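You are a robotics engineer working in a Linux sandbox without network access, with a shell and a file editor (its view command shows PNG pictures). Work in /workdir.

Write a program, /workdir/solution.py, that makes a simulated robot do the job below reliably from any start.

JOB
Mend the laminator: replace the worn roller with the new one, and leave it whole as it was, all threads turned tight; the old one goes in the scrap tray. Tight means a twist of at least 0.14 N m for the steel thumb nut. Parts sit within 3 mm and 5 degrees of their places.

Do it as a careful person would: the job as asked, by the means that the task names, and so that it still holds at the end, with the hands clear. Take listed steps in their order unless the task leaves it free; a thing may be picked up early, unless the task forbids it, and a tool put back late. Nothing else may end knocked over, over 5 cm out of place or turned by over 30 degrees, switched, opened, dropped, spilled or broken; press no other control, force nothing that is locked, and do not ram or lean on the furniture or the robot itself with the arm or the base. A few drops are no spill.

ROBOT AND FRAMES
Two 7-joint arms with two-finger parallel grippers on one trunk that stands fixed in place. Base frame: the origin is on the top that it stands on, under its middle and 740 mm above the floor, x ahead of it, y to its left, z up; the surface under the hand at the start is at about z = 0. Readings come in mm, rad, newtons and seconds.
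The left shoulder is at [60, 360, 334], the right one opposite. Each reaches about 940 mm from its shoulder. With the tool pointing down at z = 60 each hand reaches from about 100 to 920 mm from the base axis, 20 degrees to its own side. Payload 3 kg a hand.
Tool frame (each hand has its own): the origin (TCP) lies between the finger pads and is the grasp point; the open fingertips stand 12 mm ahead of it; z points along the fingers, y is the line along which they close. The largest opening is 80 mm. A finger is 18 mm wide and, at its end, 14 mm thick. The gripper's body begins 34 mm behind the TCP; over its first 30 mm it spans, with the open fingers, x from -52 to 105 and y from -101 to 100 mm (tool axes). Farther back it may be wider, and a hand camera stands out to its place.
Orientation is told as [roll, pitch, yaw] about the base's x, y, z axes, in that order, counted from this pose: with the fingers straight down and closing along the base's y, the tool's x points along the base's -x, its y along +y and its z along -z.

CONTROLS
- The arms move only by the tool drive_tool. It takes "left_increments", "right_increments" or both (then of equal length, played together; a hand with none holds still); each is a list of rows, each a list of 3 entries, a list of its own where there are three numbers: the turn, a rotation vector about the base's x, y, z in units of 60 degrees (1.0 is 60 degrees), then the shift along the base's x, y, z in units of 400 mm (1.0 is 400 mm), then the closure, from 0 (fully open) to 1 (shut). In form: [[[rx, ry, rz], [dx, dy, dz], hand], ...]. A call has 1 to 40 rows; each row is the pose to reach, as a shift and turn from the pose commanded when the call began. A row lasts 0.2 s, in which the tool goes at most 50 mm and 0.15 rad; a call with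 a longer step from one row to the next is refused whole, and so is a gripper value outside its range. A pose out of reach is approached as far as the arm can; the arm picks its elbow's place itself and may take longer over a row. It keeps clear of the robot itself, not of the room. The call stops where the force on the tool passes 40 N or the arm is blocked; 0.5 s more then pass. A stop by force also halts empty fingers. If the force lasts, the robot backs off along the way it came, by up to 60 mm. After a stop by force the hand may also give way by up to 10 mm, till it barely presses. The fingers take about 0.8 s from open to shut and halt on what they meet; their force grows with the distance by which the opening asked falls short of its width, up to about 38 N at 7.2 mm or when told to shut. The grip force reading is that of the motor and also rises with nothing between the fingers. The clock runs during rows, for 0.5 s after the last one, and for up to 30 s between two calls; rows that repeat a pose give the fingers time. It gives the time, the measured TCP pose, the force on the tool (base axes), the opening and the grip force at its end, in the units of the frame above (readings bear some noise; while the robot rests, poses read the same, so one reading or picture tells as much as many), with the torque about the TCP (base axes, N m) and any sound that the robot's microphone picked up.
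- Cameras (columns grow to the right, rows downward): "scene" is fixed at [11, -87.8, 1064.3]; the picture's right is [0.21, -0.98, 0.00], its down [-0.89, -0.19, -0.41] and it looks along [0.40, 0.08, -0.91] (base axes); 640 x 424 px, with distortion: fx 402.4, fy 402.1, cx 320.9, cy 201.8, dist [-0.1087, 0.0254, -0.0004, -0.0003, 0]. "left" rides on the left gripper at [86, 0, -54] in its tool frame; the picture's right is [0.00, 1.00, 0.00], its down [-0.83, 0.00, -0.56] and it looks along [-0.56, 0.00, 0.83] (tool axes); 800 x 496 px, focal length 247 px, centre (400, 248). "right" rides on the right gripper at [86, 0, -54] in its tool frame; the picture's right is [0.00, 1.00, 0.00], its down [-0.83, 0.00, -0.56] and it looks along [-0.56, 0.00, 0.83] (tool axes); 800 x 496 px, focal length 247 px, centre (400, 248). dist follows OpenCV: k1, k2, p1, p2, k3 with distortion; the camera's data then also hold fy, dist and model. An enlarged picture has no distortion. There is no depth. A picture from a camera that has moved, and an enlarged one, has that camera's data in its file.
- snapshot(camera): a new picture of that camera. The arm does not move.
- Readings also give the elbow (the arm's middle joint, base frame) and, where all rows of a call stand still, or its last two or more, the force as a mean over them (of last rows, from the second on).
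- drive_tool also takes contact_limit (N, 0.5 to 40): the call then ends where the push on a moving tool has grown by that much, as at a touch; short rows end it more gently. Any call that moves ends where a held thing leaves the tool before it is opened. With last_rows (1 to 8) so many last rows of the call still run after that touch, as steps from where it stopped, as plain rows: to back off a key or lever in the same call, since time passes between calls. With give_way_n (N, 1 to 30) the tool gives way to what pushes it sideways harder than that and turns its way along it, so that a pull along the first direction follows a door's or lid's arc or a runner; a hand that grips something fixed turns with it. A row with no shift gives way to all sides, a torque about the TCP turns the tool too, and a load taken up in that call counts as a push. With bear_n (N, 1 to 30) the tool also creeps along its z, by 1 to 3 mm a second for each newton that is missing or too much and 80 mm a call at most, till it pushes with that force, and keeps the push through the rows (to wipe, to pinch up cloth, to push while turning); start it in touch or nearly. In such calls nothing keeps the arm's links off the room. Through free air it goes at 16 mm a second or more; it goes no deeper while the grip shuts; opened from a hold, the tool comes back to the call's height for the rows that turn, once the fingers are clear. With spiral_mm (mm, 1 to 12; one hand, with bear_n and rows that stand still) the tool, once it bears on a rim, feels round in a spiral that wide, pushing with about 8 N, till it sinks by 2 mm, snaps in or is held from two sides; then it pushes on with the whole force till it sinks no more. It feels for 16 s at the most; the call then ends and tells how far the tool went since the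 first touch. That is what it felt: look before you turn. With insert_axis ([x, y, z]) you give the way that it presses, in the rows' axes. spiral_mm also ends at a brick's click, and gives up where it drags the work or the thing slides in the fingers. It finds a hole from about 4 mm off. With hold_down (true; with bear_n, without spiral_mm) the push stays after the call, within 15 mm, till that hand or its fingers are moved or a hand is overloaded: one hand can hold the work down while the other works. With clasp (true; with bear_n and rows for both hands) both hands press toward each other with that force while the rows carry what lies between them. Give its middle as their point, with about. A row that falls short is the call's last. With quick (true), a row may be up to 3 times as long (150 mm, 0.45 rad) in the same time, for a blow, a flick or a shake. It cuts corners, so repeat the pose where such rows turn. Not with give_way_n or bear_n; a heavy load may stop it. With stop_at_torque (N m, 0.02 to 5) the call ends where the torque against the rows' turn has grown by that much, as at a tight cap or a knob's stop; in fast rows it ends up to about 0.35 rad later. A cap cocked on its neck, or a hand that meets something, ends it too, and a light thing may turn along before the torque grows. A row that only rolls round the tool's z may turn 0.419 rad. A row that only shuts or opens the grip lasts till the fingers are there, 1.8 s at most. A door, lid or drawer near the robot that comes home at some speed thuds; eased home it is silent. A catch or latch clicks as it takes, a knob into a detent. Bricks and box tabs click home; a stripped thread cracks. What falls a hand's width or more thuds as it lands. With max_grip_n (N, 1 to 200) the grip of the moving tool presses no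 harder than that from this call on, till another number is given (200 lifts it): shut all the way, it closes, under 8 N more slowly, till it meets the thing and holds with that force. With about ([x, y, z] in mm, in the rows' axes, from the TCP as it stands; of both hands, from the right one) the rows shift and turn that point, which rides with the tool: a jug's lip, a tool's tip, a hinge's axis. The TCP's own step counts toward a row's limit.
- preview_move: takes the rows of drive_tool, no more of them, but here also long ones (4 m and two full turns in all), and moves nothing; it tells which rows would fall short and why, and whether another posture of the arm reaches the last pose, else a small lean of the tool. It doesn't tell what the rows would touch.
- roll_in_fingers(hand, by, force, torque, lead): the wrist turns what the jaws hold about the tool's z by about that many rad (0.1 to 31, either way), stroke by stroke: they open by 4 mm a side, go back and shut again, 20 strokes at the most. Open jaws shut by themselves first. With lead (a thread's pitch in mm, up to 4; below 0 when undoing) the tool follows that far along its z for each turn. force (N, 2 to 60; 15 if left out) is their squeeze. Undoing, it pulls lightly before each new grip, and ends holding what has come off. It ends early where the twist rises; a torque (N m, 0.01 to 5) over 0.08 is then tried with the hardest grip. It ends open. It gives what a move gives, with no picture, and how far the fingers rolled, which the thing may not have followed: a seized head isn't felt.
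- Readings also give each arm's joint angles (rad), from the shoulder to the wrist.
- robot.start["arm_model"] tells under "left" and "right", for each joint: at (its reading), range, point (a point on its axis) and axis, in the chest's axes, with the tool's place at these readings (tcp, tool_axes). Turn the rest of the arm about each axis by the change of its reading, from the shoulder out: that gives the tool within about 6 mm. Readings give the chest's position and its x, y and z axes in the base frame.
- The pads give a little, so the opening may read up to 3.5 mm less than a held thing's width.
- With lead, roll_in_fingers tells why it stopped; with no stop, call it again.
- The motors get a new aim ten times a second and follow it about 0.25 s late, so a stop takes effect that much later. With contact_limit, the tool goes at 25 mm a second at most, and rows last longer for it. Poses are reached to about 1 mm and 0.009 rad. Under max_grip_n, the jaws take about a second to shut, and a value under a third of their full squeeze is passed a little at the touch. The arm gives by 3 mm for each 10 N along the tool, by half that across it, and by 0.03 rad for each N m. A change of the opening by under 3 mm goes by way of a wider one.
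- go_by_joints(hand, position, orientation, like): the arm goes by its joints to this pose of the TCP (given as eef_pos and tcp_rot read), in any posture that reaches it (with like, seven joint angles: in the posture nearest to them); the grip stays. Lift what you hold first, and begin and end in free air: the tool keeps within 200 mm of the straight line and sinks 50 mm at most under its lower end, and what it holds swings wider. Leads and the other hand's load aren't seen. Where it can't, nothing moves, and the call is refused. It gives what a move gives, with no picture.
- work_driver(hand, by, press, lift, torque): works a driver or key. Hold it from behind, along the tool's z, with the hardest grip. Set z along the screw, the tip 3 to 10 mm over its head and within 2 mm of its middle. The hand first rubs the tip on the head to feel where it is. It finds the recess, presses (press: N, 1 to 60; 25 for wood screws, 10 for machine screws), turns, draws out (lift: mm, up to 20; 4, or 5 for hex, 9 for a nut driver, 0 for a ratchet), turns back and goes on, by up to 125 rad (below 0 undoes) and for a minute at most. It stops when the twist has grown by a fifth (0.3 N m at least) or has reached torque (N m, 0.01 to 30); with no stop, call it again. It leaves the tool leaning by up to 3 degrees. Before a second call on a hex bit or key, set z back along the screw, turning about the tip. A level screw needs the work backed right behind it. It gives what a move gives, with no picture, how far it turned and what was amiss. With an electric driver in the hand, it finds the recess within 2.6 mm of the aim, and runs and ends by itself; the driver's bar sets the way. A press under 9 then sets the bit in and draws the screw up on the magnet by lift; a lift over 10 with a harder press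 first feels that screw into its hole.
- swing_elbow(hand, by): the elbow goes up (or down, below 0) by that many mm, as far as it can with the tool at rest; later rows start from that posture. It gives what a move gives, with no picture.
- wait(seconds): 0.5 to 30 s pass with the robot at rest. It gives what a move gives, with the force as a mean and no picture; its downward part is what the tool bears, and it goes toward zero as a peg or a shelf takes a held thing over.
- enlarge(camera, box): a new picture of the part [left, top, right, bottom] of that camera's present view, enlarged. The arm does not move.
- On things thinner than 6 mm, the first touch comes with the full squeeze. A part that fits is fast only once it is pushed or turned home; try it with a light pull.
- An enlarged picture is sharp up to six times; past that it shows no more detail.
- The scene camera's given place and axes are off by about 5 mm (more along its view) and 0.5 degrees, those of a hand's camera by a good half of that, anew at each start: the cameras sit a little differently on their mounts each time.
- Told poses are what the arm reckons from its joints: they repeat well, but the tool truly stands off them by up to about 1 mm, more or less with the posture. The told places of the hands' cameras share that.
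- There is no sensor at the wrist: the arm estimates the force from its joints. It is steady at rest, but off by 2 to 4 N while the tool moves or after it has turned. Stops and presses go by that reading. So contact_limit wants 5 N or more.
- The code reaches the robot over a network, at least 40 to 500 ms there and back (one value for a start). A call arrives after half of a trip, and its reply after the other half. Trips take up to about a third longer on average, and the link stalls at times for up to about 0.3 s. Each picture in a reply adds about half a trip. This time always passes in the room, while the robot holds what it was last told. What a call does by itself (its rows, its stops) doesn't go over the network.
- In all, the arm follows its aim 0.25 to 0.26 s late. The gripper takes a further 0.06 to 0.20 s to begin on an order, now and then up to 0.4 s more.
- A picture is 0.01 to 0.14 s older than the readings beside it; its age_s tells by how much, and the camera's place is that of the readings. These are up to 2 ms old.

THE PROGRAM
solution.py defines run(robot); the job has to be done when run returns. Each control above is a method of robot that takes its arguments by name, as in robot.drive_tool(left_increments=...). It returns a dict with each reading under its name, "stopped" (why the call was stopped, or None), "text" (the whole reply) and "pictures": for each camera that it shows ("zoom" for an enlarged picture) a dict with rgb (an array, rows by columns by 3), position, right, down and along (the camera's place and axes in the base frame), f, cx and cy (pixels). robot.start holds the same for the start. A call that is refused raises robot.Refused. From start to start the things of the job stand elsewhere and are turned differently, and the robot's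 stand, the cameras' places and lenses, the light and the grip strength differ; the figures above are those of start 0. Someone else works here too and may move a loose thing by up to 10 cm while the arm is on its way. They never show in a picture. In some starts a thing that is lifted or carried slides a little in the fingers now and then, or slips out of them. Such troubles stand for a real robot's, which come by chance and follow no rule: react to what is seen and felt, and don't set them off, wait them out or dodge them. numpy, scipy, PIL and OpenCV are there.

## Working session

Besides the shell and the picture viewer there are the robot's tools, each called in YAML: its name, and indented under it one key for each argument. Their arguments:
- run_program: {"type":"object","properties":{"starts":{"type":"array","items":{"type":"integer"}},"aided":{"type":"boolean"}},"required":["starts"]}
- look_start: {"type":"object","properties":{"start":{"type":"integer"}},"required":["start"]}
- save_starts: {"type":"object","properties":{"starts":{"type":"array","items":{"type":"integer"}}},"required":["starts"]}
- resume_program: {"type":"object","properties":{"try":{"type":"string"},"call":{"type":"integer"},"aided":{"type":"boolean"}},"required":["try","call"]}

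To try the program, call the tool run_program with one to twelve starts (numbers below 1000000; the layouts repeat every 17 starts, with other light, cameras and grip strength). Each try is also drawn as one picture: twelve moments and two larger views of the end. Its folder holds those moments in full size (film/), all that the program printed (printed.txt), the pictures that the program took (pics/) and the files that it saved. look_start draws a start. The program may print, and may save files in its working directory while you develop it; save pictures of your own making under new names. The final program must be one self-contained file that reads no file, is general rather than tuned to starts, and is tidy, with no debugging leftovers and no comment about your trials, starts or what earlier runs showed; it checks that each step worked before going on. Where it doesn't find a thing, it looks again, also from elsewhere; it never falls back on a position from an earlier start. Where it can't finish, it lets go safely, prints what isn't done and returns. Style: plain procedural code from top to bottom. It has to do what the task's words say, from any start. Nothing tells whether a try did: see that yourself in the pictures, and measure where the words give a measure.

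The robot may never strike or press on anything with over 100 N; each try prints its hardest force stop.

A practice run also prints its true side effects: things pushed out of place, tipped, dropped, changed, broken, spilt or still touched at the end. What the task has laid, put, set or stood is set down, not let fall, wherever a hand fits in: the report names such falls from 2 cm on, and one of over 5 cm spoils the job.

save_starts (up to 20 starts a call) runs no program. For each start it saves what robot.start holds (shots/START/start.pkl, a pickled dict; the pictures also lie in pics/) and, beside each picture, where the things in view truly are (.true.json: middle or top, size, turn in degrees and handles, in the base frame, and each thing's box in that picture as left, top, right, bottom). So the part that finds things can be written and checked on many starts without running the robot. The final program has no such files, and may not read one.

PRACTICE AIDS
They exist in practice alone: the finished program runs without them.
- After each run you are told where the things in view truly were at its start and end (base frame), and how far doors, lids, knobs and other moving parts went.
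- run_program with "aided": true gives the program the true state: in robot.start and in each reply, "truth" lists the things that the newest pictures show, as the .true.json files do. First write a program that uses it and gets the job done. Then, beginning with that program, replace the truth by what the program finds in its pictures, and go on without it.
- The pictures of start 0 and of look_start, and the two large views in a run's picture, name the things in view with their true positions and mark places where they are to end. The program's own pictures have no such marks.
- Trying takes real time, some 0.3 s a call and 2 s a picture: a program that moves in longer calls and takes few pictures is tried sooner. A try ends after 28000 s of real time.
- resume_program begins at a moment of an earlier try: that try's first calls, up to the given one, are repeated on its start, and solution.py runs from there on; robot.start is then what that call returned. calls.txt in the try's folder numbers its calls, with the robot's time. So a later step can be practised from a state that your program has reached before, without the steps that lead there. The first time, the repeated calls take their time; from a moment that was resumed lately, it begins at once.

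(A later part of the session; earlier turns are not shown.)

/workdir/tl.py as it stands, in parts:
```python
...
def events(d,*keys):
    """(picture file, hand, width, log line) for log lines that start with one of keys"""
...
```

View /workdir/runs/029_start100/film.png

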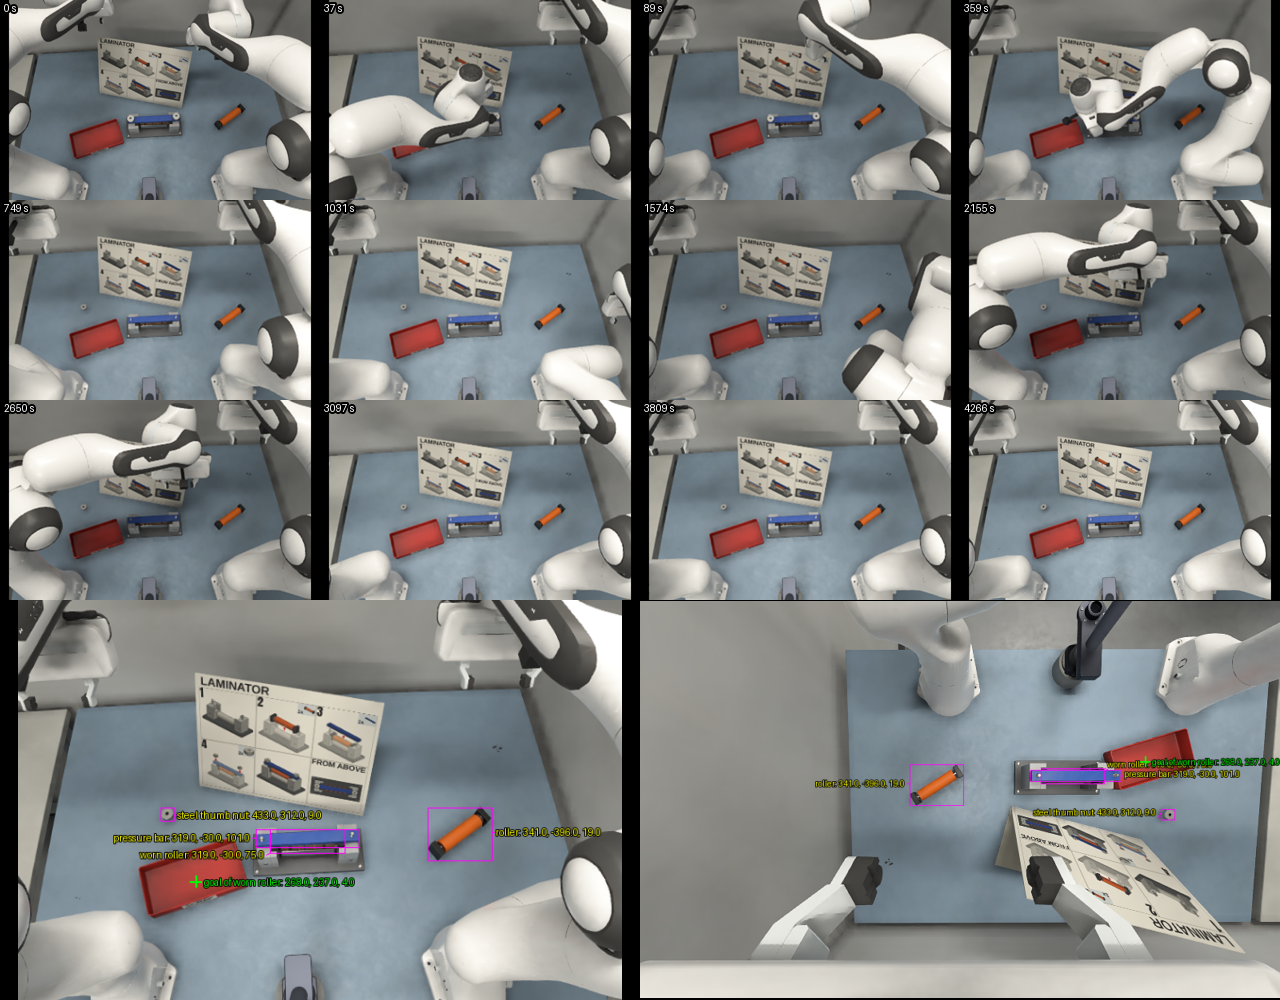

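```bash
cd /workdir; f() { grep -v "^pic\|^glimpse\|^level\|^odd\|^MOUNT\|^mount" runs/029_start$1/log.txt | cut -c1-250; }; for s in 100 104 109; do echo "== $s"; f $s | grep -m1 -B12 -A8 "TROUBLE the right arm found"; done
```

```text
== 100
on stud support 0.97 [0.34 0.08 0.69] [ 0.32 -0.2   6.2 ] |T 
glide right [318.88  67.9  123.69] -> [318.9  68.9 123.8] F [-0.1  0.  -0.9] w 48.1 [ 0.75  0.23  0.27  2.4  -0.12  0.51 -0.99] {} None [] 98.1
roll right [318.8  67.3 128.1] 45.8 -15.551 None 173.4
on stud support 0.95 [-0.35  1.15  4.46] [-0.08 -0.6  11.6 ] |T 
glide right [318.88  67.9  127.46] -> [318.9  68.3 127.6] F [ 0.8  0.6 -0.7] w 47.9 [-0.11  0.5   1.09  2.35 -0.73  0.68 -3.54] {} None [] 175.2
roll right [318.1  68.2 133.3] 44.6 -15.708 None 249.8
on stud support 0.95 [-0.32  0.49  7.32] [-0.78  0.3  16.8 ] |T 
glide right [318.88  67.9  130.32] -> [319.5  67.9 130.7] F [-0.2  1.2 -0.6] w 47.7 [-0.17  0.55  1.16  2.35 -0.81  0.73 -3.5 ] {} None [] 251.2
roll right [318.2  67.6 138.5] 28.7 -9.425 it has come off its thread and is still held 295.9
glide right None -> [318.1  67.6 138.3] F [-1.15  2.47  0.02] w 28.5 [-0.21  0.56  1.2   2.35 -0.81  0.75 -3.51] {'max_grip_n': 200} None [] 296.8
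glide right [318.1  67.6 146.3] -> [318.   67.3 146.1] F [ 0.9  0.  -1.2] w 28.5 [-0.24  0.54  1.23  2.35 -0.79  0.76 -3.52] {'contact_limit': 15} None [] 297.8
glide right [318.1  67.6 174. ] -> [317.9  67.6 174.2] F [ 1.4 -2.2 -2.1] w 28.5 [-0.35  0.59  1.38  2.34 -0.81  0.86 -3.51] {} None [] 299.3
TROUBLE the right arm found no clear way 
glide right [317.8  67.7  12. ] -> [318.5  68.  133.6] F [0.8 0.7 2.7] w 28.5 [-0.24  0.63  1.23  2.33 -0.9   0.8  -3.45] {'contact_limit': 8} stopped in row 5 (right hand): the force on the tool changed by as much as was asked; the commanded pose no
glide right None -> [318.5  67.9 133.5] F [0.7  0.55 2.31] w 47.5 [-0.24  0.63  1.23  2.33 -0.9   0.8  -3.45] {} None [] 360.6
glide right [318.5  67.9 174. ] -> [318.1  67.8 173.7] F [0.8 1.1 1.5] w 47.5 [-0.35  0.59  1.38  2.34 -0.81  0.86 -3.51] {} None [] 361.9
glide right None -> [318.   67.8 173.9] F [1.58 0.71 1.38] w 79.4 [-0.35  0.59  1.38  2.34 -0.81  0.86 -3.51] {} None [] 363.1
hop right [319.46  73.27 187.65] [-0.26  0.44  1.3   2.28 -0.52  0.88 -2.72] dq 0.01 None 365.6
hop right [317.2   89.65 216.89] [-0.16  0.3   1.21  2.23 -0.24  0.9  -1.93] dq 0.02 None 367.5
hop right [489.54 -29.37 378.15] [-0.06 -0.07  0.69  2.01  0.08  1.17 -1.88] dq 0.11 None 369.3
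hop right [ 480.43 -196.12  439.21] [-0.13 -0.18  0.45  1.94  0.08  1.65 -0.93] dq 0.00 None 371.4
== 104
on stud support 0.97 [ 0.25 -0.55  1.33] [-0.08 -0.78  6.3 ] |T 
glide right [318.48  66.88 124.33] -> [318.1  67.  123.6] F [-0.9  1.   2.8] w 48.0 [ 0.77  0.23  0.25  2.4  -0.11  0.52 -0.98] {} None [] 106.7
roll right [318.5  68.  128.8] 45.7 -15.551 None 180.6
on stud support 0.98 [-0.62  0.56  4.14] [ 0.02  1.12 12.3 ] |T 
glide right [318.48  66.88 127.13] -> [318.6  66.5 127.5] F [1.9 2.  2.4] w 47.8 [-0.11  0.48  1.09  2.36 -0.72  0.67 -3.54] {} None [] 182.7
roll right [318.5  67.6 131.5] 44.8 -15.708 None 256.6
on stud support 0.97 [-0.49  0.86  7.42] [ 0.02  0.72 15.  ] |T 
glide right [318.48  66.88 130.42] -> [318.6  66.5 130.7] F [ 2.1 -0.3  0.9] w 47.8 [-0.18  0.55  1.16  2.35 -0.8   0.72 -3.5 ] {} None [] 258.7
roll right [318.5  67.2 137.9] 28.7 -9.425 it has come off its thread and is still held 303.8
glide right None -> [318.5  67.2 137.7] F [ 3.68  0.84 -0.39] w 28.6 [-0.21  0.56  1.2   2.35 -0.81  0.75 -3.49] {'max_grip_n': 200} None [] 304.8
glide right [318.5  67.2 145.7] -> [318.5  67.2 145.8] F [-0.4 -0.3 -0.4] w 28.6 [-0.23  0.54  1.23  2.35 -0.79  0.77 -3.5 ] {'contact_limit': 15} None [] 305.9
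glide right [318.5  67.2 174. ] -> [317.9  67.7 174.2] F [-1.1  0.4  1.8] w 28.6 [-0.35  0.59  1.38  2.34 -0.81  0.86 -3.49] {} None [] 307.4
TROUBLE the right arm found no clear way 
hop right [372.28  36.76 185.18] [-0.28  0.3   1.17  2.32 -0.32  0.78 -2.9 ] dq 0.01 None 369.1
hop right [370.01 -57.18 172.96] [-0.18  0.01  0.98  2.49 -0.12  0.81 -2.38] dq 0.03 None 370.7
hop right [ 365.42 -139.49  194.49] [-0.09 -0.28  0.79  2.67  0.08  0.83 -1.87] dq 0.02 None 372.4
hop right [ 401.2  -152.83  191.45] [-0.11 -0.27  0.72  2.72  0.19  0.61 -0.82] dq 0.02 None 374.8
hop right [ 437.19 -181.47  194.84] [-0.14 -0.25  0.65  2.77  0.29  0.39  0.23] dq 0.05 None 377.2
hop right [ 474.41 -223.74  153.61] [-0.04 -0.02  0.36  2.68  0.12  0.37 -0.06] dq 0.04 None 378.7
hop right [ 495.44 -296.32   86.8 ] [ 0.07  0.2   0.07  2.59 -0.04  0.35 -0.35] dq 0.01 None 380.1
in hand first nut support 1.00 [ 495.46 -297.01   78.38] moved [1.37 0.18 2.62] [-0. -0.  0.] |T 
== 109
on stud support 0.98 [-0.03  0.7   0.34] [-0.45  0.11  6.6 ] |T 
glide right [319.15  67.99 123.34] -> [319.7  67.7 123.4] F [0.  1.2 0.7] w 48.1 [ 0.78  0.23  0.24  2.4  -0.11  0.53 -0.98] {} None [] 92.7
roll right [319.1  67.7 126. ] 45.8 -15.551 None 166.3
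on stud support 0.99 [-0.09  0.14  3.69] [-0.05 -0.29  9.5 ] |T 
glide right [319.15  67.99 126.69] -> [318.7  67.9 127. ] F [-0.9  0.6 -1.6] w 47.8 [-0.12  0.5   1.1   2.35 -0.75  0.69 -3.53] {} None [] 168.0
roll right [318.9  68.  129.7] 44.9 -15.708 None 242.1
on stud support 0.99 [-0.19  0.02  6.83] [-0.25  0.01 13.2 ] |T 
glide right [319.15  67.99 129.83] -> [318.9  67.9 129.7] F [-0.6  1.8 -2.2] w 47.8 [-0.17  0.56  1.16  2.35 -0.82  0.73 -3.49] {} None [] 243.8
roll right [318.5  67.9 136. ] 28.8 -9.425 it has come off its thread and is still held 288.4
glide right None -> [318.5  67.9 135.8] F [-1.57  1.67 -2.56] w 28.8 [-0.2   0.56  1.19  2.34 -0.82  0.76 -3.48] {'max_grip_n': 200} None [] 289.2
glide right [318.5  67.9 143.8] -> [318.5  67.8 143.9] F [ 0.5 -1.1 -1. ] w 28.8 [-0.23  0.55  1.23  2.35 -0.8   0.77 -3.49] {'contact_limit': 15} None [] 290.2
glide right [318.5  67.9 174. ] -> [318.8  67.7 174.6] F [ 0.4 -0.4 -0.1] w 28.8 [-0.34  0.56  1.37  2.34 -0.79  0.85 -3.5 ] {} None [] 291.6
TROUBLE the right arm found no clear way 
glide right [318.8  67.8  12. ] -> [318.7  68.4 130.9] F [0.7 0.3 1.7] w 28.8 [-0.21  0.62  1.21  2.33 -0.89  0.78 -3.44] {'contact_limit': 8} stopped in row 6 (right hand): the force on the tool changed by as much as was asked; the commanded pose no
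glide right None -> [318.7  68.4 130.8] F [0.12 0.8  1.61] w 47.6 [-0.21  0.62  1.21  2.33 -0.89  0.78 -3.44] {} None [] 356.6
glide right [318.7  68.4 174. ] -> [318.4  68.  173.4] F [-1.2  1.4 -1.4] w 47.6 [-0.34  0.56  1.37  2.34 -0.79  0.85 -3.5 ] {} None [] 357.8
glide right None -> [318.4  68.1 173.4] F [-1.08  1.9  -1.05] w 79.8 [-0.34  0.57  1.37  2.34 -0.79  0.85 -3.5 ] {} None [] 359.0
hop right [441.81  44.23 309.3 ] [-0.43  0.17  1.29  2.06 -0.22  1.05 -2.34] dq 0.00 None 361.8
hop right [448.48 -55.26 404.56] [-0.15 -0.18  0.87  2.   -0.16  1.4  -1.87] dq 0.02 None 363.3
hop right [ 369.34 -153.96  564.6 ] [ 0.12 -0.53  0.45  1.95 -0.11  1.75 -1.4 ] dq 0.03 None 364.8
hop right [ 396.91 -244.44  538.29] [-0.04 -0.41  0.33  1.9  -0.02  1.94 -0.69] dq 0.02 None 366.5
```

```bash
cd /workdir; for s in 104 105 111; do echo "== $s"; grep -n -i "force\b\|40 N" runs/029_start$s/calls.txt | head -5 | cut -c1-300; grep -n -i "passed\|40 N\|blocked" runs/029_start$s/log.txt | cut -c1-300; done; head -5 runs/029_start105/calls.txt | cut -c1-200; ls runs/029_start105
```

```text
== 104
383:feel first nut [-0.26  0.1   1.24] [-2.8   1.78 -0.49] 28.7 [] stopped in row 5 (right hand): the force on the tool passed its limit at 40 N (the readings are from after the stop); the commanded pose is now the measured one 915.9
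== 105
325:feel bar [ 0.92 -0.26  0.78] [-0.58  1.36  2.81] 25.6 [] stopped in row 5 (left hand): the force on the tool passed its limit at 40 N (the readings are from after the stop); the commanded pose is now the measured one 765.5
== 111
181:glide left [497.41 180.84  12.02] -> [498.5 179.6  14.4] F [ 0.8 -0.4 -1.4] w 25.6 [ 0.39  0.48 -0.01  2.44 -0.04  0.22 -2.2 ] {'contact_limit': 8} stopped in row 10 (left hand): the force on the tool passed its limit at 40 N (the readings are from after the stop); the commanded pose is now the 
1 1.4 s drive_tool
2 3.2 s go_by_joints
3 4.6 s go_by_joints
4 5.5 s drive_tool
5 7.1 s go_by_joints
calls.txt
film
film.png
log.txt
pics
printed.txt
solution.py
state_052.bin
state_088.bin
state_124.bin
state_148.bin
state_175.bin
state_216.bin
state_248.bin
state_291.bin
state_334.bin
```

```bash
cd /workdir; f() { grep -v "^pic\|^glimpse\|^MOUNT\|^mount\|^hop" runs/029_start$1/log.txt | cut -c1-230; }; echo == 102; f 102 | grep -B14 -A12 "TROUBLE"; echo == 108;  f 108 | grep -B10 -A14 "TROUBLE"; echo == 111;  f 111 | grep -B8 -A3 "TROUBLE"
```

```text
== 102
on stud support 0.94 [ 0.35 -0.92  4.91] [-0.08  0.3  11.1 ] |T 
glide left [318.78  18.1  127.91] -> [318.6  18.6 127.5] F [-0.7  6.4  1.7] w 47.8 [ 0.37  0.07  0.54  2.64 -0.07  0.45 -3.23] {} None [] 862.5
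roll left [318.7  18.4 125.2] 44.8 15.708 None 923.6
on stud support 0.99 [ 0.39 -0.42  1.45] [-0.08  0.3   8.7 ] |T 
glide left [318.78  18.1  124.45] -> [318.7  18.3 124.3] F [-1.5  5.2  3.6] w 47.8 [ 0.26  0.08  0.65  2.64 -0.11  0.44 -3.2 ] {} None [] 925.2
roll left [319.2  18.2 123.2] 45.2 2.112 the twist at the wrist rose to the torque asked for 949.4
glide left None -> [319.2  18.2 123.2] F [-0.43  4.85  3.24] w 29.0 [ 0.09  0.1   0.8   2.63 -0.15  0.44 -1.44] {'max_grip_n': 200} None [] 950.6
glide left None -> [319.4  18.3 123.2] F [-0.4  4.7  3.2] w 29.2 [ 0.09  0.1   0.8   2.63 -0.16  0.44 -1.48] {} None [] 952.4
twist 0.05 -0.010000000000000002 [319.4  18.3 123.2]
glide left None -> [319.4  18.3 123.2] F [-1.   4.8  3.8] w 29.3 [ 0.08  0.1   0.81  2.63 -0.16  0.44 -1.52] {} None [] 954.2
twist 0.05 0.05 [319.4  18.3 123.2]
glide left None -> [319.4  18.3 123.2] F [-0.7  4.9  2.7] w 29.4 [ 0.08  0.1   0.81  2.63 -0.16  0.44 -1.58] {} None [] 956.1
twist 0.05 0.12000000000000001 [319.4  18.3 123.2]
glide left None -> [319.4  18.3 123.2] F [-0.9   4.97  2.61] w 48.4 [ 0.08  0.1   0.81  2.63 -0.16  0.44 -1.59] {} None [] 958.1
TROUBLE the first nut stands a twist of only 0.12 N m 
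glide left [319.4  18.3 174. ] -> [319.2  18.1 174.7] F [-0.1  6.9  1.1] w 48.4 [ 0.09 -0.11  0.85  2.62  0.15  0.59 -1.81] {} None [] 960.5
glide left None -> [319.2  18.1 174.5] F [0.18 6.91 1.08] w 80.0 [ 0.09 -0.11  0.85  2.62  0.15  0.59 -1.81] {} None [] 961.7
BRING 278 first nut seat
STEP first nut seat [3.29 0.65] [3.29 0.65] right
glide right [321.26  17.26 174.  ] -> [322.4  17.3 173.3] F [0.  2.2 1.3] w 48.0 [ 0.53  0.01  0.43  2.53 -0.01  0.61  0.46] {} None [] 974.5
glide right [321.26  17.26 123.  ] -> [321.   16.9 123.4] F [-2.3 -0.3  1.7] w 48.0 [ 0.54  0.15  0.4   2.54 -0.13  0.47  0.54] {'contact_limit': 12} None [] 977.1
on stud support 0.97 [-1.13 -0.78  0.1 ] [-0.26 -0.36  6.9 ] |T 
glide right [321.26  17.26 123.1 ] -> [321.6  17.7 123.3] F [-3.4  0.2  1.7] w 48.0 [ 0.55  0.15  0.4   2.53 -0.13  0.47  0.54] {} None [] 978.3
roll right [320.   16.4 125.5] 45.8 -13.98 None 1041.8
on stud support 0.98 [-1.08  0.13  2.47] [-1.26 -0.86  9.  ] |T 
glide right [321.26  17.26 125.47] -> [321.6  17.4 125.1] F [-1.2 -1.6 -1.8] w 47.8 [-0.35  0.47  1.23  2.48 -0.78  0.65 -3.57] {} None [] 1043.5
roll right [320.   16.9 126.9] 44.8 -12.392 None 1105.6
== 108
glide right [ 450.1 -270.7   29.8] -> [ 450.1 -270.6   29.6] F [ 0.7 -0.4 -5.1] w 33.3 [0.08 0.33 0.14 2.62 0.23 0.28 0.65] {'contact_limit': 15} None [] 690.2
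glide right [ 450.1 -270.7   93.8] -> [ 450.2 -271.    93.9] F [-0.8  0.7 -6. ] w 33.3 [0.09 0.12 0.13 2.66 0.21 0.46 0.68] {} None [] 692.6
in hand new roller support 0.89 [318.97  21.43 170.6 ] moved [-0.6  -0.46  0.11] [ 0.26 -0.2   0.01] |T 
glide right [318.91  20.28 174.  ] -> [319.5  20.  174.2] F [ 1.   2.5 -7.6] w 33.3 [ 0.5   0.07  0.49  2.43 -0.15  0.79 -0.46] {} None [] 702.2
glide right [318.91  20.28 115.2 ] -> [319.2  19.9 115.2] F [ 0.5  0.2 -1.7] w 33.3 [ 0.52  0.21  0.45  2.44 -0.29  0.65 -0.36] {'contact_limit': 12} None [] 705.2
feel new roller [ 0.39  1.12 -0.9 ] [1.6 1.4 6.3] 33.7 [] None 724.8
glide right None -> [319.3  21.1  77.3] F [0.96 1.01 2.53] w 49.6 [ 0.54  0.32  0.41  2.44 -0.38  0.55 -0.27] {} None [] 726.3
glide right [319.3  21.1 174. ] -> [320.3  20.7 171.9] F [-0.1  1.4  1.8] w 49.6 [ 0.48  0.06  0.5   2.44 -0.13  0.76 -0.43] {} None [] 728.4
glide right None -> [320.3  20.8 171.7] F [-0.33  1.43  1.41] w 79.6 [ 0.48  0.06  0.5   2.44 -0.13  0.76 -0.43] {} None [] 729.6
seated? new roller support 0.84 [-0.26  0.86 -2.35] [ 3.06 -4.53  0.07] |T 
TROUBLE the new roller does not sit in its place 
BRING 223 new roller seat
level new roller support 0.47 None [314.85 -19.09  19.  ] 87.2 |T 
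odd new roller support 0.83 None [316.89  12.95  66.05] [89.4  2.4]
STEP new roller seat [1.02 4.03] [2.05 4.03] left
level new roller support 0.39 None [324.69   6.05  19.  ] 89.2 |T 
odd new roller support 0.89 None [318.45  19.88  73.4 ] [89.5 -1.3]
level new roller support 0.29 None [324.45  -1.54  19.  ] 88.7 |T 
odd new roller support 0.85 None [318.36  19.67  74.73] [89.7 -1.2]
glide left [318.36  19.73 174.  ] -> [319.3  19.9 173.9] F [ 0.6  0.3 -0.6] w 50.0 [ 0.81 -0.04  0.13  2.56 -0.1   0.72 -0.56] {} None [] 754.7
glide left [318.36  19.73  77.73] -> [318.1  20.   77.7] F [ 1.4 -0.6  0.1] w 50.0 [ 0.81  0.22  0.11  2.57 -0.22  0.46 -0.46] {'contact_limit': 12} None [] 759.2
at grip new roller support 0.97 [318.11  19.01  74.74] [-0.26 -0.65  0.02] |T 
glide left None -> [318.3  20.2  77.5] F [ 1.59 -0.73  0.07] w 33.3 [ 0.81  0.22  0.11  2.57 -0.22  0.46 -0.46] {'max_grip_n': 200} None [] 760.8
glide left [318.3  20.2  85.5] -> [318.1  20.3  85.1] F [ 4.1  1.8 -6.2] w 33.3 [ 0.8   0.2   0.12  2.57 -0.21  0.48 -0.47] {'contact_limit': 15} None [] 761.8
glide left [318.3  20.2 174. ] -> [317.5  19.7 174. ] F [-0.8  1.  -3.3] w 33.3 [ 0.79 -0.04  0.15  2.56 -0.1   0.72 -0.56] {} None [] 764.9
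== 111
glide left None -> [243.   28.3  97.4] F [ 0.66 -1.59  0.26] w 80.0 [ 1.14  0.07 -0.07  2.71 -0.08  0.5  -0.24] {} None [] 703.0
level worn roller support 0.81 None [243.7   24.92  23.  ] 101.0 |T 
BRING 181 new roller seat
level new roller support 0.97 None [ 228.57 -466.31   18.99] -40.2 |T 
STEP new roller seat [  inf 12.95] [ 0.56 18.73] right
level new roller support 0.95 None [ 227.81 -469.91   18.99] -40.6 |T 
glide right [ 227.81 -469.91   93.99] -> [ 228.5 -470.    94.9] F [1.9 1.4 5.3] w 50.0 [-0.    0.05 -0.61  2.8   0.1   1.09 -0.  ] {} None [] 727.0
glide right [ 227.81 -469.91   21.99] -> [ 227.4 -470.3   42.5] F [-1.2 -0.2  0.8] w 50.0 [-0.03  0.3  -0.52  2.76  0.28  0.96 -0.15] {'contact_limit': 12} stopped in row 7 (right hand): the force on the tool changed by as much as
TROUBLE the fingers did not get down round the new roller 
glide right [ 227.4 -470.3  174. ] -> [ 227.2 -470.1  173.8] F [-1.6 -1.9 -0.7] w 50.0 [-0.07 -0.26 -0.6   2.79 -0.06  1.37  0.16] {} None [] 734.2
glide right None -> [ 227.3 -470.1  173.6] F [-1.75 -1.76 -0.14] w 80.0 [-0.07 -0.26 -0.6   2.79 -0.05  1.37  0.15] {} None [] 735.6
BRING 197 new roller seat
level new roller support 0.97 None [ 228.58 -466.31   18.99] -40.2 |T 
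STEP new roller seat [  inf 15.94] [ 0.56 21.73] right
level new roller support 1.00 None [ 228.23 -470.02   18.99] -40.6 |T 
glide right [ 243.41 -483.05   93.99] -> [ 243.9 -482.6   94.2] F [-1.  -0.7 -0.9] w 50.0 [-0.23  0.1  -0.39  2.74  0.1   1.12 -0.01] {} None [] 757.3
glide right [ 243.41 -483.05   21.99] -> [ 243.4 -483.2   36.7] F [ 0.3 -0.5  0.3] w 50.0 [-0.24  0.32 -0.34  2.7   0.21  0.96 -0.09] {'contact_limit': 12} stopped in row 8 (right hand): the force on the tool changed by as much as
TROUBLE the fingers did not get down round the new roller 
glide right [ 243.5 -483.3  108.7] -> [ 243.  -483.2  108.4] F [0.2 0.6 0.6] w 50.0 [-0.23  0.04 -0.4   2.74  0.07  1.16  0.02] {} None [] 763.9
glide right None -> [ 243.2 -483.2  108.3] F [0.26 0.34 0.83] w 80.0 [-0.23  0.04 -0.4   2.74  0.07  1.16  0.02] {} None [] 765.3
BRING 215 new roller seat
```

```bash
cd /workdir; f() { grep -v "^pic\|^glimpse\|^MOUNT\|^mount\|^hop" runs/029_start$1/log.txt | cut -c1-210; }; echo == 106; f 106 | grep -B11 -A2 "TROUBLE"; echo == 109;  f 109 | grep -B11 -A1 "TROUBLE the left"; echo == 110;  f 110 | grep -B6 -A6 "TROUBLE"
```

```text
== 106
roll left [268.6 -82.6 128.5] 45.5 -12.566 None 235.8
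on stud support 0.99 [-0.03  0.01  5.24] [-0.65 -0.48 12.  ] |T 
glide left [269.25 -82.12 128.24] -> [269.6 -82.4 128.7] F [ 0.5 -1.6 -8.5] w 47.9 [ 1.98  0.28 -0.81  2.42  0.4   0.56  2.05] {} None [] 237.5
roll left [268.9 -82.2 130.6] 45.5 -12.566 None 302.3
on stud support 0.97 [-0.43  0.34  7.77] [-0.35 -0.08 14.1 ] |T 
glide left [269.25 -82.12 130.77] -> [269.8 -82.  130.7] F [ 0.4 -1.8 -7.4] w 47.9 [ 1.99  0.28 -0.83  2.42  0.39  0.56  2.05] {} None [] 304.1
roll left [269.8 -80.1 135.8] 45.5 -12.584 None 376.3
on stud support 0.95 [ 0.02 -0.03  7.68] [ 0.55  2.02 19.3 ] |T 
glide left [269.25 -82.12 130.68] -> [269.3 -82.2 131.3] F [ 3.  -1.  -8.2] w 48.5 [ 1.91  0.26 -0.74  2.43  0.33  0.56  2.07] {} None [] 377.9
glide left None -> [268.9 -82.1 131.3] F [ 1.46 -0.55 -7.62] w 29.4 [ 1.91  0.25 -0.74  2.43  0.33  0.56  2.07] {'max_grip_n': 200} None [] 378.9
glide left [268.9 -82.1 139.3] -> [268.9 -82.  131.3] F [-0.3  0.2 -0.7] w 29.4 [ 1.92  0.26 -0.75  2.43  0.33  0.56  2.07] {'contact_limit': 15} stopped in row 2 (left hand): the force on the tool changed by a
TROUBLE the left hand fell short: stopped in row 2 (left hand): the force on the tool changed by as much as was asked; the commanded pose now lies on the row's line, as far along as the tool got 
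glide left None -> [268.9 -82.  131.2] F [ 0.06 -0.07 -0.93] w 47.2 [ 1.92  0.26 -0.75  2.43  0.34  0.56  2.07] {} None [] 382.3
glide left [268.9 -82.  174. ] -> [269.  -82.1 173.6] F [-0.5 -0.3 -2.3] w 47.2 [ 2.31  0.22 -1.16  2.42  0.33  0.67  2.07] {} None [] 383.5
--
glide left None -> [447.1 192.9  15.4] F [-0.61  0.68 -1.51] w 47.9 [ 0.4   0.41  0.    2.6  -0.04  0.13 -0.6 ] {} None [] 812.7
glide left [447.1 192.9  87.4] -> [446.7 192.6  86.8] F [ 0.6  0.1 -1.3] w 47.9 [ 0.38  0.17  0.02  2.66 -0.03  0.31 -0.61] {} None [] 814.3
glide left None -> [446.7 192.6  87.1] F [ 0.28  0.73 -2.69] w 79.9 [ 0.38  0.16  0.02  2.66 -0.03  0.32 -0.61] {} None [] 815.5
level second nut support 0.92 0 [447.66 191.95   8.5 ] 89.7 |T 
BRING 153 bar bench
STEP bar bench [0.26  inf] [0. 0.] left
glide left [ 268.85 -170.12  174.  ] -> [ 269.  -170.   174.6] F [ 1.3 -0.2 -1.4] w 47.9 [ 0.71  0.32  0.49  2.14 -0.21  0.74 -0.24] {} None [] 830.5
glide left [ 268.85 -170.12  108.4 ] -> [ 268.6 -169.9  108.5] F [-0.6  0.6  0.1] w 47.9 [ 0.76  0.45  0.43  2.15 -0.32  0.6  -0.16] {'contact_limit': 12} None [] 833.8
glide left None -> [ 268.6 -169.9  108.7] F [-1.54  1.31  1.28] w 25.7 [ 0.76  0.45  0.42  2.15 -0.32  0.6  -0.16] {'max_grip_n': 200} None [] 835.5
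glide left [ 268.6 -169.9  116.7] -> [ 268.5 -169.7  116.1] F [-0.2  0.4 -2.5] w 25.7 [ 0.76  0.43  0.43  2.15 -0.31  0.61 -0.17] {'contact_limit': 15} None [] 836.5
glide left [ 268.6 -169.9  174. ] -> [ 268.5 -170.   157.7] F [-0.5 -1.3  0.2] w 0.0 [ 0.72  0.35  0.47  2.15 -0.25  0.69 -0.21] {} stopped in row 8 (left hand): the held thing left the tool; the commanded pose
TROUBLE the left hand fell short: stopped in row 8 (left hand): the held thing left the tool; the commanded pose is now the measured one 
glide left None -> [ 268.6 -169.9  157.6] F [-0.65 -1.72  0.12] w 18.2 [ 0.72  0.35  0.47  2.15 -0.25  0.69 -0.21] {} None [] 841.0
glide left [ 268.6 -169.9  174. ] -> [ 268.1 -170.1  174.6] F [ 1.5  0.9 -0.6] w 18.2 [ 0.71  0.31  0.49  2.14 -0.22  0.73 -0.23] {} None [] 842.0
== 109
roll left [319.4  67.6 134.3] 46.0 -8.186 None 458.0
on stud support 0.99 [ 1.04 -0.04  7.88] [ 1.65 -0.33 17.8 ] |T 
glide left [317.75  67.93 130.88] -> [317.7  67.9 131.2] F [-0.4 -1.7  0.3] w 47.8 [ 0.6  -0.05  0.26  2.76  0.03  0.43 -0.4 ] {} None [] 459.6
roll left [318.8  68.9 134.4] 44.4 -8.168 None 534.2
on stud support 0.96 [1.09 0.   8.1 ] [ 1.05  0.97 17.9 ] |T 
glide left [317.75  67.93 131.1 ] -> [318.   68.3 130.8] F [-0.3 -2.2  1.3] w 47.6 [ 0.51 -0.05  0.34  2.76  0.04  0.43 -0.62] {} None [] 535.9
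roll left [319.   70.2 133.2] 46.2 -6.929 it turns too hard, or the strokes slip, at about 0.56 N m 605.4
on stud support 0.94 [ 1.46 -0.14  8.  ] [ 1.25  2.27 16.7 ] |T 
glide left [317.75  67.93 131.  ] -> [317.6  67.1 130.7] F [-0.4 -0.9 -0.4] w 48.3 [ 0.5  -0.05  0.35  2.76  0.04  0.43 -0.68] {} None [] 607.4
glide left None -> [319.   67.4 131.9] F [ 2.58 -0.44  1.33] w 29.4 [ 0.5  -0.05  0.35  2.76  0.04  0.43 -0.68] {'max_grip_n': 200} None [] 608.6
glide left [319.   67.4 139.9] -> [319.   67.4 131.9] F [ 2.1 -1.3 -0.7] w 29.4 [ 0.5  -0.05  0.35  2.76  0.04  0.43 -0.68] {'contact_limit': 15} stopped in row 2 (left hand): the force on the tool changed by a
TROUBLE the left hand fell short: stopped in row 2 (left hand): the force on the tool changed by as much as was asked; the commanded pose now lies on the row's line, as far along as the tool got 
glide left None -> [319.   67.4 131.9] F [ 1.15 -1.16 -0.93] w 47.4 [ 0.5  -0.05  0.35  2.76  0.04  0.43 -0.69] {} None [] 612.2
== 110
on stud support 0.94 [-1.13 -0.49  6.6 ] [ 0.33  0.31 13.4 ] |T 
glide left [319.57 -27.41 129.6 ] -> [320.  -27.1 129.8] F [ 0.6 -4.2  1.5] w 47.8 [ 0.71  0.14  0.26  2.52 -0.07  0.49  1.73] {} None [] 525.0
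roll left [319.4 -27.2 135.1] 28.8 -9.425 it has come off its thread and is still held 570.9
glide left None -> [319.2 -27.2 136.1] F [ 0.94 -2.96 -0.22] w 28.6 [ 0.69  0.12  0.28  2.51 -0.07  0.51  1.74] {'max_grip_n': 200} None [] 572.0
glide left [319.2 -27.2 144.1] -> [319.4 -27.1 143.6] F [ 0.  -0.1 -1.2] w 28.6 [ 0.69  0.1   0.29  2.51 -0.06  0.53  1.73] {'contact_limit': 15} None [] 573.3
glide left [319.2 -27.2 174. ] -> [319.2 -27.1 174.8] F [ 0.8  1.4 -1.3] w 28.6 [ 0.68  0.02  0.3   2.5  -0.01  0.62  1.69] {} None [] 575.0
TROUBLE the left arm was stopped on its way: stopped (left hand): the held thing left the tool; the commanded pose is now the measured one 
glide left None -> [243.6 -43.9 242.3] F [0.94 0.39 0.18] w 17.9 [ 0.78 -0.17  0.36  2.49  0.07  0.87  1.2 ] {} None [] 583.8
glide left None -> [243.6 -43.9 242.3] F [0.81 0.38 0.25] w 79.8 [ 0.78 -0.17  0.36  2.49  0.07  0.87  1.2 ] {} None [] 585.5
BRING 113 second nut bench
level second nut support 0.44 1 [259.87 -46.27  15.  ] -178.4 |T 
odd second nut support 0.59 1 [266.32 -57.57  59.08] [-178.2    0. ]
level second nut support 0.97 0 [139.45 -89.68   8.5 ] 90.3 |T 
--
glide left [318.8  70.6 174. ] -> [318.9  70.9 174.9] F [ 1.   0.3 -6.1] w 33.4 [ 1.03 -0.15 -0.17  2.68 -0.18  0.72 -0.56] {} None [] 670.9
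REFUSED left [ 0.04  0.07  0.96  2.7  -1.3   0.06 -2.37] [-0.08 -0.1   0.88  2.7  -2.04 -0.23 -2.14] it found no way there; nothing moved
level tray support 0.98 None [261.26 346.85  17.5 ] 87.7 |T 
in hand worn roller support 0.98 [260.68 332.99  94.31] moved [-0.42 -0.28  0.13] [-0.95  1.7  -0.18] |T 
glide left [260.8  332.01  98.58] -> [261.6 331.6  99.5] F [ 0.9  0.2 -5.5] w 33.4 [-0.52  0.04  0.41  2.82 -2.81 -0.31 -2.06] {} None [] 696.0
glide left [260.8  332.01  26.08] -> [261.6 331.6  99.5] F [ 0.1  0.  -2.8] w 33.4 [-0.52  0.04  0.4   2.82 -2.81 -0.31 -2.06] {'contact_limit': 8} None ["row 1 (row 1: the arm would meet the robot's body; shor
TROUBLE the worn roller was not brought down 
glide left [261.6 331.7 174. ] -> [261.7 332.1 173. ] F [-0.5 -0.7 -3.4] w 33.4 [-0.26 -0.22  0.17  2.81 -2.85 -0.57 -1.96] {} None [] 700.4
in hand worn roller support 0.76 [362.91 584.43  95.22] moved [-2.04  0.41 -4.16] [ 2.99 -0.74  0.41] |T 
glide left [357.09 583.88  90.71] -> [356.8 584.   90.5] F [ 1.5 -1.5  1.6] w 33.4 [-0.6   0.07 -0.05  2.75 -0.26  0.41 -0.4 ] {} None [] 720.6
glide left [357.09 583.88  18.21] -> [356.8 584.2  30.4] F [-0.3 -0.3 -4.9] w 33.4 [-0.56  0.29 -0.11  2.71 -0.36  0.23 -0.3 ] {'contact_limit': 8} stopped in row 10 (left hand): the force on the tool changed b
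glide left [356.8 584.2 102.4] -> [356.7 584.  102.7] F [-0.3 -0.6 -6.2] w 33.4 [-0.58  0.03 -0.06  2.76 -0.25  0.44 -0.41] {} None [] 726.2
in hand worn roller support 0.97 [446.79 518.47  87.04] moved [1.59 0.46 4.  ] [-0.43  1.2  -0.48] |T 
--
REFUSED left [-0.21  0.06 -0.04  2.82 -2.65 -0.32 -2.33] [-0.46  0.07  0.14  2.81 -2.74 -0.33 -2.33] it found no way there; nothing moved
REFUSED left [-0.24  0.06 -0.07  2.83 -2.66 -0.33 -2.37] [-0.46  0.07  0.14  2.81 -2.74 -0.33 -2.33] it found no way there; nothing moved
REFUSED left [-0.25  0.06 -0.08  2.82 -2.67 -0.34 -2.38] [-0.46  0.07  0.14  2.81 -2.74 -0.33 -2.33] it found no way there; nothing moved
REFUSED left [-0.25  0.06 -0.08  2.82 -2.67 -0.34 -2.38] [-0.47  0.06  0.29  2.83 -2.72 -0.31 -2.21] it found no way there; nothing moved
REFUSED left [-0.22  0.06 -0.05  2.83 -2.66 -0.33 -2.35] [-0.47  0.06  0.29  2.83 -2.72 -0.31 -2.21] it found no way there; nothing moved
REFUSED left [-0.22  0.06 -0.05  2.83 -2.66 -0.33 -2.35] [-0.35  0.06  0.12  2.83 -2.69 -0.32 -2.28] it found no way there; nothing moved
TROUBLE the left arm found no clear way 
glide left [262. 345. 174.] -> [261.8 345.3 170.3] F [-3.2  0.5 -8. ] w 33.3 [-0.14 -0.19 -0.04  2.8  -2.88 -0.57 -2.01] {} None ['row 6 (row 6: joint 5, 6 at its end (1 is at the shoulder); short by 3.0 mm and
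in hand worn roller support 0.92 [447.46 519.99  90.08] moved [0.15 0.22 0.95] [0.14 0.02 0.09] |T 
glide left [448.65 520.71  94.52] -> [448.8 520.9  94.8] F [-2.3 -0.1 -2.9] w 33.3 [-0.59  0.17  0.17  2.58  0.12  0.52  0.53] {} None [] 830.5
glide left [448.65 520.71  22.02] -> [448.2 520.6  22. ] F [ 0.5 -0.1 -1.2] w 33.4 [-0.56  0.39  0.15  2.54  0.09  0.33  0.52] {'contact_limit': 8} None [] 834.3
glide left None -> [448.2 520.6  22.1] F [ 0.52 -0.13  0.83] w 50.4 [-0.56  0.39  0.15  2.54  0.09  0.33  0.52] {} None [] 835.8
glide left [448.2 520.6  94.1] -> [448.2 520.5  93.9] F [ 0.4 -0.4 -1.8] w 50.4 [-0.57  0.17  0.16  2.58  0.13  0.51  0.51] {} None [] 837.7
```

```bash
cd /workdir; f() { grep -v "^pic\|^glimpse\|^MOUNT\|^mount\|^hop" runs/029_start$1/log.txt | cut -c1-200; }; echo == 106; f 106 | grep -m1 -A14 "TROUBLE" | tail -11; echo == 109;  f 109 | grep -A14 "TROUBLE the left" | tail -11; echo == 111; f 111 | grep -A12 "BRING 215"; echo == 103;  f 103 | grep -B4 -A1 "TROUBLE"; echo == 104;  f 104 | grep -B6 -A1 "TROUBLE the bar"
```

```text
== 106
BRING 86 first nut bench
STEP first nut bench [3.21 3.06] [0. 0.] right
glide right [269.29 -82.25 174.  ] -> [269.8 -82.1 174.1] F [ 1.4 -1.6 -1. ] w 47.9 [-0.16 -0.72  1.24  2.81  0.95  0.88  0.78] {} None [] 397.1
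glide right [269.29 -82.25 123.  ] -> [269.5 -82.3 123. ] F [-0.7  0.7  1. ] w 47.9 [-0.34 -0.56  1.49  2.81  1.03  0.66  0.74] {'contact_limit': 12} None [] 399.8
on stud support 0.92 [-0.46  0.58  8.04] [ 0.21 -0.05  6.5 ] |T 
glide right [269.29 -82.25 131.04] -> [269.4 -82.5 131.1] F [-1.6  0.4  0.5] w 47.9 [-0.3  -0.58  1.44  2.81  1.    0.7   0.75] {} None [] 401.1
roll right [269.3 -81.9 139. ] 29.0 -9.931 it has come off its thread and is still held 468.2
glide right None -> [269.2 -81.9 139. ] F [ 1.45 -0.25  0.82] w 29.0 [ 0.2  -0.25  0.83  2.88  0.41  0.47  0.66] {'max_grip_n': 200} None [] 469.0
glide right [269.2 -81.9 147. ] -> [269.1 -82.  147.2] F [-1.2  0.9 -1.1] w 29.0 [ 0.22 -0.29  0.81  2.87  0.43  0.51  0.65] {'contact_limit': 15} None [] 470.0
glide right [269.2 -81.9 174. ] -> [269.1 -81.8 174.1] F [-1.6  0.4 -1. ] w 29.0 [ 0.27 -0.39  0.76  2.86  0.46  0.63  0.62] {} None [] 471.4
in hand first nut support 1.00 [327.93 151.99  77.65] moved [ 0.24 -0.23  3.05] [-0.  0. -0.] |T 
== 109
BRING 109 first nut bench
STEP first nut bench [3.35 3.2 ] [0. 0.] right
glide right [319.15  67.99 174.  ] -> [319.1  67.6 174. ] F [ 1.6 -0.7  0.6] w 47.6 [ 0.68  0.12  0.35  2.39 -0.07  0.64 -1.02] {} None [] 627.3
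glide right [319.15  67.99 123.  ] -> [319.5  68.3 123.2] F [ 0.1 -0.1  1.6] w 47.6 [ 0.78  0.23  0.24  2.4  -0.11  0.52 -0.99] {'contact_limit': 12} None [] 630.1
on stud support 0.97 [0.25 0.59 8.15] [0.35 0.31 6.7 ] |T 
glide right [319.15  67.99 131.15] -> [319.2  68.3 131.1] F [-1.1  0.3 -0.1] w 47.6 [ 0.77  0.21  0.24  2.4  -0.1   0.54 -0.99] {} None [] 631.4
roll right [318.8  68.1 137.6] 29.4 -6.51 it has come off its thread and is still held 683.7
glide right None -> [318.9  67.8 138.3] F [-1.01 -0.61 -0.53] w 29.2 [ 0.45  0.23  0.56  2.39 -0.23  0.57 -1.13] {'max_grip_n': 200} None [] 684.5
glide right [318.9  67.8 146.3] -> [318.4  68.  145.9] F [ 0.7  1.  -0.6] w 29.2 [ 0.45  0.21  0.57  2.39 -0.2   0.59 -1.14] {'contact_limit': 15} None [] 685.5
glide right [318.9  67.8 174. ] -> [319.1  67.5 174.4] F [ 0.7  0.5 -1.7] w 29.2 [ 0.42  0.13  0.6   2.39 -0.13  0.66 -1.2 ] {} None [] 686.9
in hand first nut support 0.97 [ 576.28 -328.41   79.28] moved [-1.18 -0.39  1.02] [-0.  0. -0.] |T 
== 111
BRING 215 new roller seat
level new roller support 0.98 None [ 228.36 -466.19   19.  ] 139.8 |T 
STEP new roller seat [  inf 19.01] [ 0.56 24.73] right
level new roller support 1.00 None [ 228.08 -470.01   19.  ] -40.6 |T 
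glide right [ 262.24 -499.31   93.99] -> [ 262.2 -498.5   94.1] F [-0.3  0.8  1.6] w 50.0 [-0.36  0.14 -0.27  2.66  0.1   1.15 -0.01] {} None [] 785.0
glide right [ 262.24 -499.31   21.99] -> [ 262.5 -499.3   24.7] F [ 0.9 -0.9  1. ] w 50.0 [-0.37  0.38 -0.23  2.62  0.18  0.96 -0.07] {'contact_limit': 12} stopped in row 8 (right hand): the force on 
at grip new roller support 0.98 [ 228.   -469.87   19.  ] [-0.08  0.14  0.  ] |T 
glide right None -> [ 262.5 -500.2   24.6] F [ 0.88 -1.06  1.12] w 33.6 [-0.37  0.38 -0.23  2.62  0.18  0.96 -0.07] {'max_grip_n': 200} None [] 791.1
glide right [ 262.5 -500.2   32.6] -> [ 261.7 -499.8   32.3] F [-0.4  0.  -4.2] w 33.6 [-0.37  0.35 -0.24  2.63  0.17  0.97 -0.07] {'contact_limit': 15} None [] 792.3
glide right [ 262.5 -500.2   96.6] -> [ 262.7 -500.2   96.5] F [ 0.2 -0.3 -4.5] w 33.6 [-0.35  0.13 -0.28  2.66  0.09  1.14 -0.  ] {} None [] 794.9
in hand new roller support 1.00 [473.1   88.88  90.71] moved [ 1.24 -0.74  1.4 ] [ 0.   -0.97  0.03] |T 
glide right [431.54  63.77  96.  ] -> [431.7  64.4  96.2] F [ -4.4  -0.8 -19.3] w 33.6 [ 0.56  0.42  0.27  2.24 -2.39  0.42 -0.59] {} None [] 814.5
glide right [431.54  63.77  23.5 ] -> [431.9  63.5  25.1] F [-0.5  0.9 -3.3] w 33.6 [ 0.56  0.61  0.29  2.19 -2.52  0.55 -0.48] {'contact_limit': 8} stopped in row 10 (right hand): the force on the to
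== 103
REFUSED left [ 0.15  0.07 -0.21  2.81 -2.7  -0.36 -2.23] [ 0.08  0.06 -0.11  2.81 -2.72 -0.35 -2.27] it found no way there; nothing moved
REFUSED left [ 0.15  0.07 -0.21  2.81 -2.7  -0.36 -2.23] [ 0.06  0.07 -0.02  2.8  -2.78 -0.35 -2.39] it found no way there; nothing moved
REFUSED left [ 0.15  0.07 -0.21  2.81 -2.7  -0.36 -2.23] [ 0.11  0.07 -0.11  2.8  -2.74 -0.35 -2.31] it found no way there; nothing moved
REFUSED left [ 0.16  0.06 -0.19  2.81 -2.71 -0.35 -2.28] [ 0.11  0.07 -0.11  2.8  -2.74 -0.35 -2.31] it found no way there; nothing moved
TROUBLE the left arm found no clear way 
glide left [255.4 304.4 174. ] -> [255.8 304.1 165.3] F [ 0.2 -0.2 -5. ] w 33.2 [ 0.01 -0.15  0.03  2.79 -2.88 -0.57 -2.02] {} None ['row 5 (row 5: joint 5, 6 at its end (1 is at the shoulder); short 
--
REFUSED left [-0.08  0.07  0.04  2.8  -2.69 -0.35 -2.47] [-0.11  0.07  0.08  2.81 -2.72 -0.34 -2.45] it found no way there; nothing moved
REFUSED left [-0.08  0.07  0.04  2.8  -2.69 -0.35 -2.47] [ 0.02  0.07  0.02  2.8  -2.78 -0.35 -2.39] it found no way there; nothing moved
REFUSED left [-0.04  0.07  0.04  2.8  -2.74 -0.35 -2.42] [ 0.02  0.07  0.02  2.8  -2.78 -0.35 -2.39] it found no way there; nothing moved
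REFUSED left [-0.04  0.07  0.04  2.8  -2.74 -0.35 -2.42] [-0.01  0.07  0.03  2.8  -2.76 -0.35 -2.4 ] it found no way there; nothing moved
TROUBLE the left arm found no clear way 
glide left [254.5 299.3 174. ] -> [254.8 298.8 166.3] F [ 0.2  1.5 -5.1] w 33.2 [-0.01 -0.15  0.07  2.79 -2.86 -0.58 -2.22] {} None ['row 5 (row 5: joint 5, 6 at its end (1 is at the shoulder); short 
--
REFUSED left [-0.41  0.08  0.37  2.79 -2.8  -0.34 -2.2 ] [-0.32  0.08  0.3   2.8  -2.8  -0.34 -2.25] it found no way there; nothing moved
REFUSED left [-0.41  0.08  0.37  2.79 -2.8  -0.34 -2.2 ] [-0.08  0.08  0.14  2.79 -2.82 -0.35 -2.33] it found no way there; nothing moved
REFUSED left [-0.41  0.08  0.37  2.79 -2.8  -0.34 -2.2 ] [-0.24  0.08  0.26  2.79 -2.81 -0.35 -2.26] it found no way there; nothing moved
REFUSED left [-0.41  0.08  0.37  2.79 -2.8  -0.34 -2.2 ] [-0.33  0.08  0.31  2.79 -2.81 -0.35 -2.23] it found no way there; nothing moved
TROUBLE the left arm found no clear way 
glide left [257.2 309.  174. ] -> [256.7 309.  165.5] F [ 0.2  0.4 -6.1] w 33.2 [-0.05 -0.15  0.05  2.79 -2.86 -0.57 -2.08] {} None ['row 6 (row 6: joint 5, 6 at its end (1 is at the shoulder); short 
--
STEP new roller seat [inf inf] [1.22 0.63] left
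level new roller support 0.98 None [151.81  12.84  19.  ] 86.4 |T 
glide right [153.06  32.8   94.  ] -> [153.3  32.9  94.5] F [-1.6 -2.3  0.6] w 49.8 [ 0.76  0.56  0.64  2.1  -0.36  1.42  0.16] {} None [] 893.1
glide right [153.06  32.8   22.  ] -> [153.4  34.2  33.9] F [1.  1.4 1.3] w 49.8 [ 0.81  0.7   0.57  2.07 -0.43  1.33  0.21] {'contact_limit': 12} stopped in row 8 (right hand): the force on the tool 
TROUBLE the fingers did not get down round the new roller 
glide right [153.3  33.7 106.4] -> [153.2  32.7 105. ] F [ 0.2  0.7 -2.5] w 49.8 [ 0.75  0.54  0.64  2.11 -0.34  1.44  0.15] {} None [] 899.4
== 104
level bar support 0.91 None [ 600.46 -385.28    7.  ] 60.4 |T 
STEP bar seat [ inf 0.39] [2.28 0.63] right
level bar support 0.85 None [ 600.88 -385.01    7.  ] 60.3 |T 
glide right [ 595.93 -393.7    86.4 ] -> [ 595.7 -394.    86.5] F [ 3.2 -1.5  0.9] w 48.0 [-0.01  0.39 -0.05  2.27  0.04  0.48 -1.15] {} None [] 814.9
glide right [ 595.93 -393.7    14.4 ] -> [ 595.2 -393.8   14.7] F [1.6 1.6 0.6] w 48.0 [-0.02  0.57 -0.04  2.22  0.05  0.34 -1.15] {'contact_limit': 12} None [] 818.5
at grip bar support 0.00 [ 600.38 -384.51    7.  ] [-0.5  0.5  0. ] |T 
TROUBLE the bar is not between the fingers 
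glide right [ 595.2 -393.8   86.8] -> [ 594.9 -394.    86.6] F [1.1 1.1 1.1] w 48.0 [-0.02  0.39 -0.04  2.27  0.03  0.48 -1.13] {} None [] 821.9
```

```bash
cd /workdir; cat mont.py | head -20; cat > t40.py <<'E'
from tl import *
d='runs/029_start111'
ev=events(d,'TROUBLE','level new roller')
for e in ev: print(e[0],e[3][:80])
E
python3 t40.py; ls runs/029_start111/film
```

```text
import sys,cv2,numpy as np,glob
# usage: mont.py out cols scale rot files...
out,cols,scale,rot=sys.argv[1],int(sys.argv[2]),float(sys.argv[3]),int(sys.argv[4])
ims=[]
for f in sys.argv[5:]:
    im=cv2.imread(f)
    if rot: im=im[::-1,::-1].copy()
    im=cv2.resize(im,None,fx=scale,fy=scale,interpolation=cv2.INTER_AREA if scale<1 else cv2.INTER_CUBIC)
    cv2.putText(im,'/'.join(f.split('/')[-3:])[-32:],(4,14),0,0.45,(0,255,255),1)
    ims.append(im)
H=max(i.shape[0] for i in ims);W=max(i.shape[1] for i in ims)
rows=(len(ims)+cols-1)//cols
M=np.zeros((rows*H,cols*W,3),np.uint8)
for k,i in enumerate(ims): M[k//cols*H:k//cols*H+i.shape[0],k%cols*W:k%cols*W+i.shape[1]]=i
cv2.imwrite(out,M)
runs/029_start111/pics/016_zoom.png level new roller support 0.73 None [ 226.91 -461.85   19.  ] 139.6 |T
runs/029_start111/pics/018_zoom.png level new roller support 0.92 None [ 229.49 -464.23   19.  ] 139.2 |T
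runs/029_start111/pics/070_zoom.png level new roller support 0.94 None [ 228.47 -466.75   18.99] -40.2 |T
runs/029_start111/pics/214_zoom.png level new roller support 0.97 None [ 228.57 -466.31   18.99] -40.2 |T
runs/029_start111/pics/220_zoom.png level new roller support 0.95 None [ 227.81 -469.91   18.99] -40.6 |T
runs/029_start111/pics/220_zoom.png TROUBLE the fingers did not get down round the new roller
runs/029_start111/pics/230_zoom.png level new roller support 0.97 None [ 228.58 -466.31   18.99] -40.2 |T
runs/029_start111/pics/237_zoom.png level new roller support 1.00 None [ 228.23 -470.02   18.99] -40.6 |T
runs/029_start111/pics/237_zoom.png TROUBLE the fingers did not get down round the new roller
runs/029_start111/pics/249_zoom.png level new roller support 0.98 None [ 228.36 -466.19   19.  ] 139.8 |T
runs/029_start111/pics/253_zoom.png level new roller support 1.00 None [ 228.08 -470.01   19.  ] -40.6 |T
runs/029_start111/pics/277_zoom.png level new roller support 0.93 None [471.94  87.74  19.  ] -149.8 |T
runs/029_start111/pics/289_zoom.png level new roller support 0.96 None [473.91  86.33  19.  ] -149.8 |T
runs/029_start111/pics/293_left.png level new roller support 0.94 None [471.38  86.94  19.  ] -149.5 |T
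00_0s.png
01_24s.png
02_51s.png
03_70s.png
04_96s.png
05_191s.png
06_370s.png
07_607s.png
08_749s.png
09_890s.png
10_1159s.png
11_1443s.png
```

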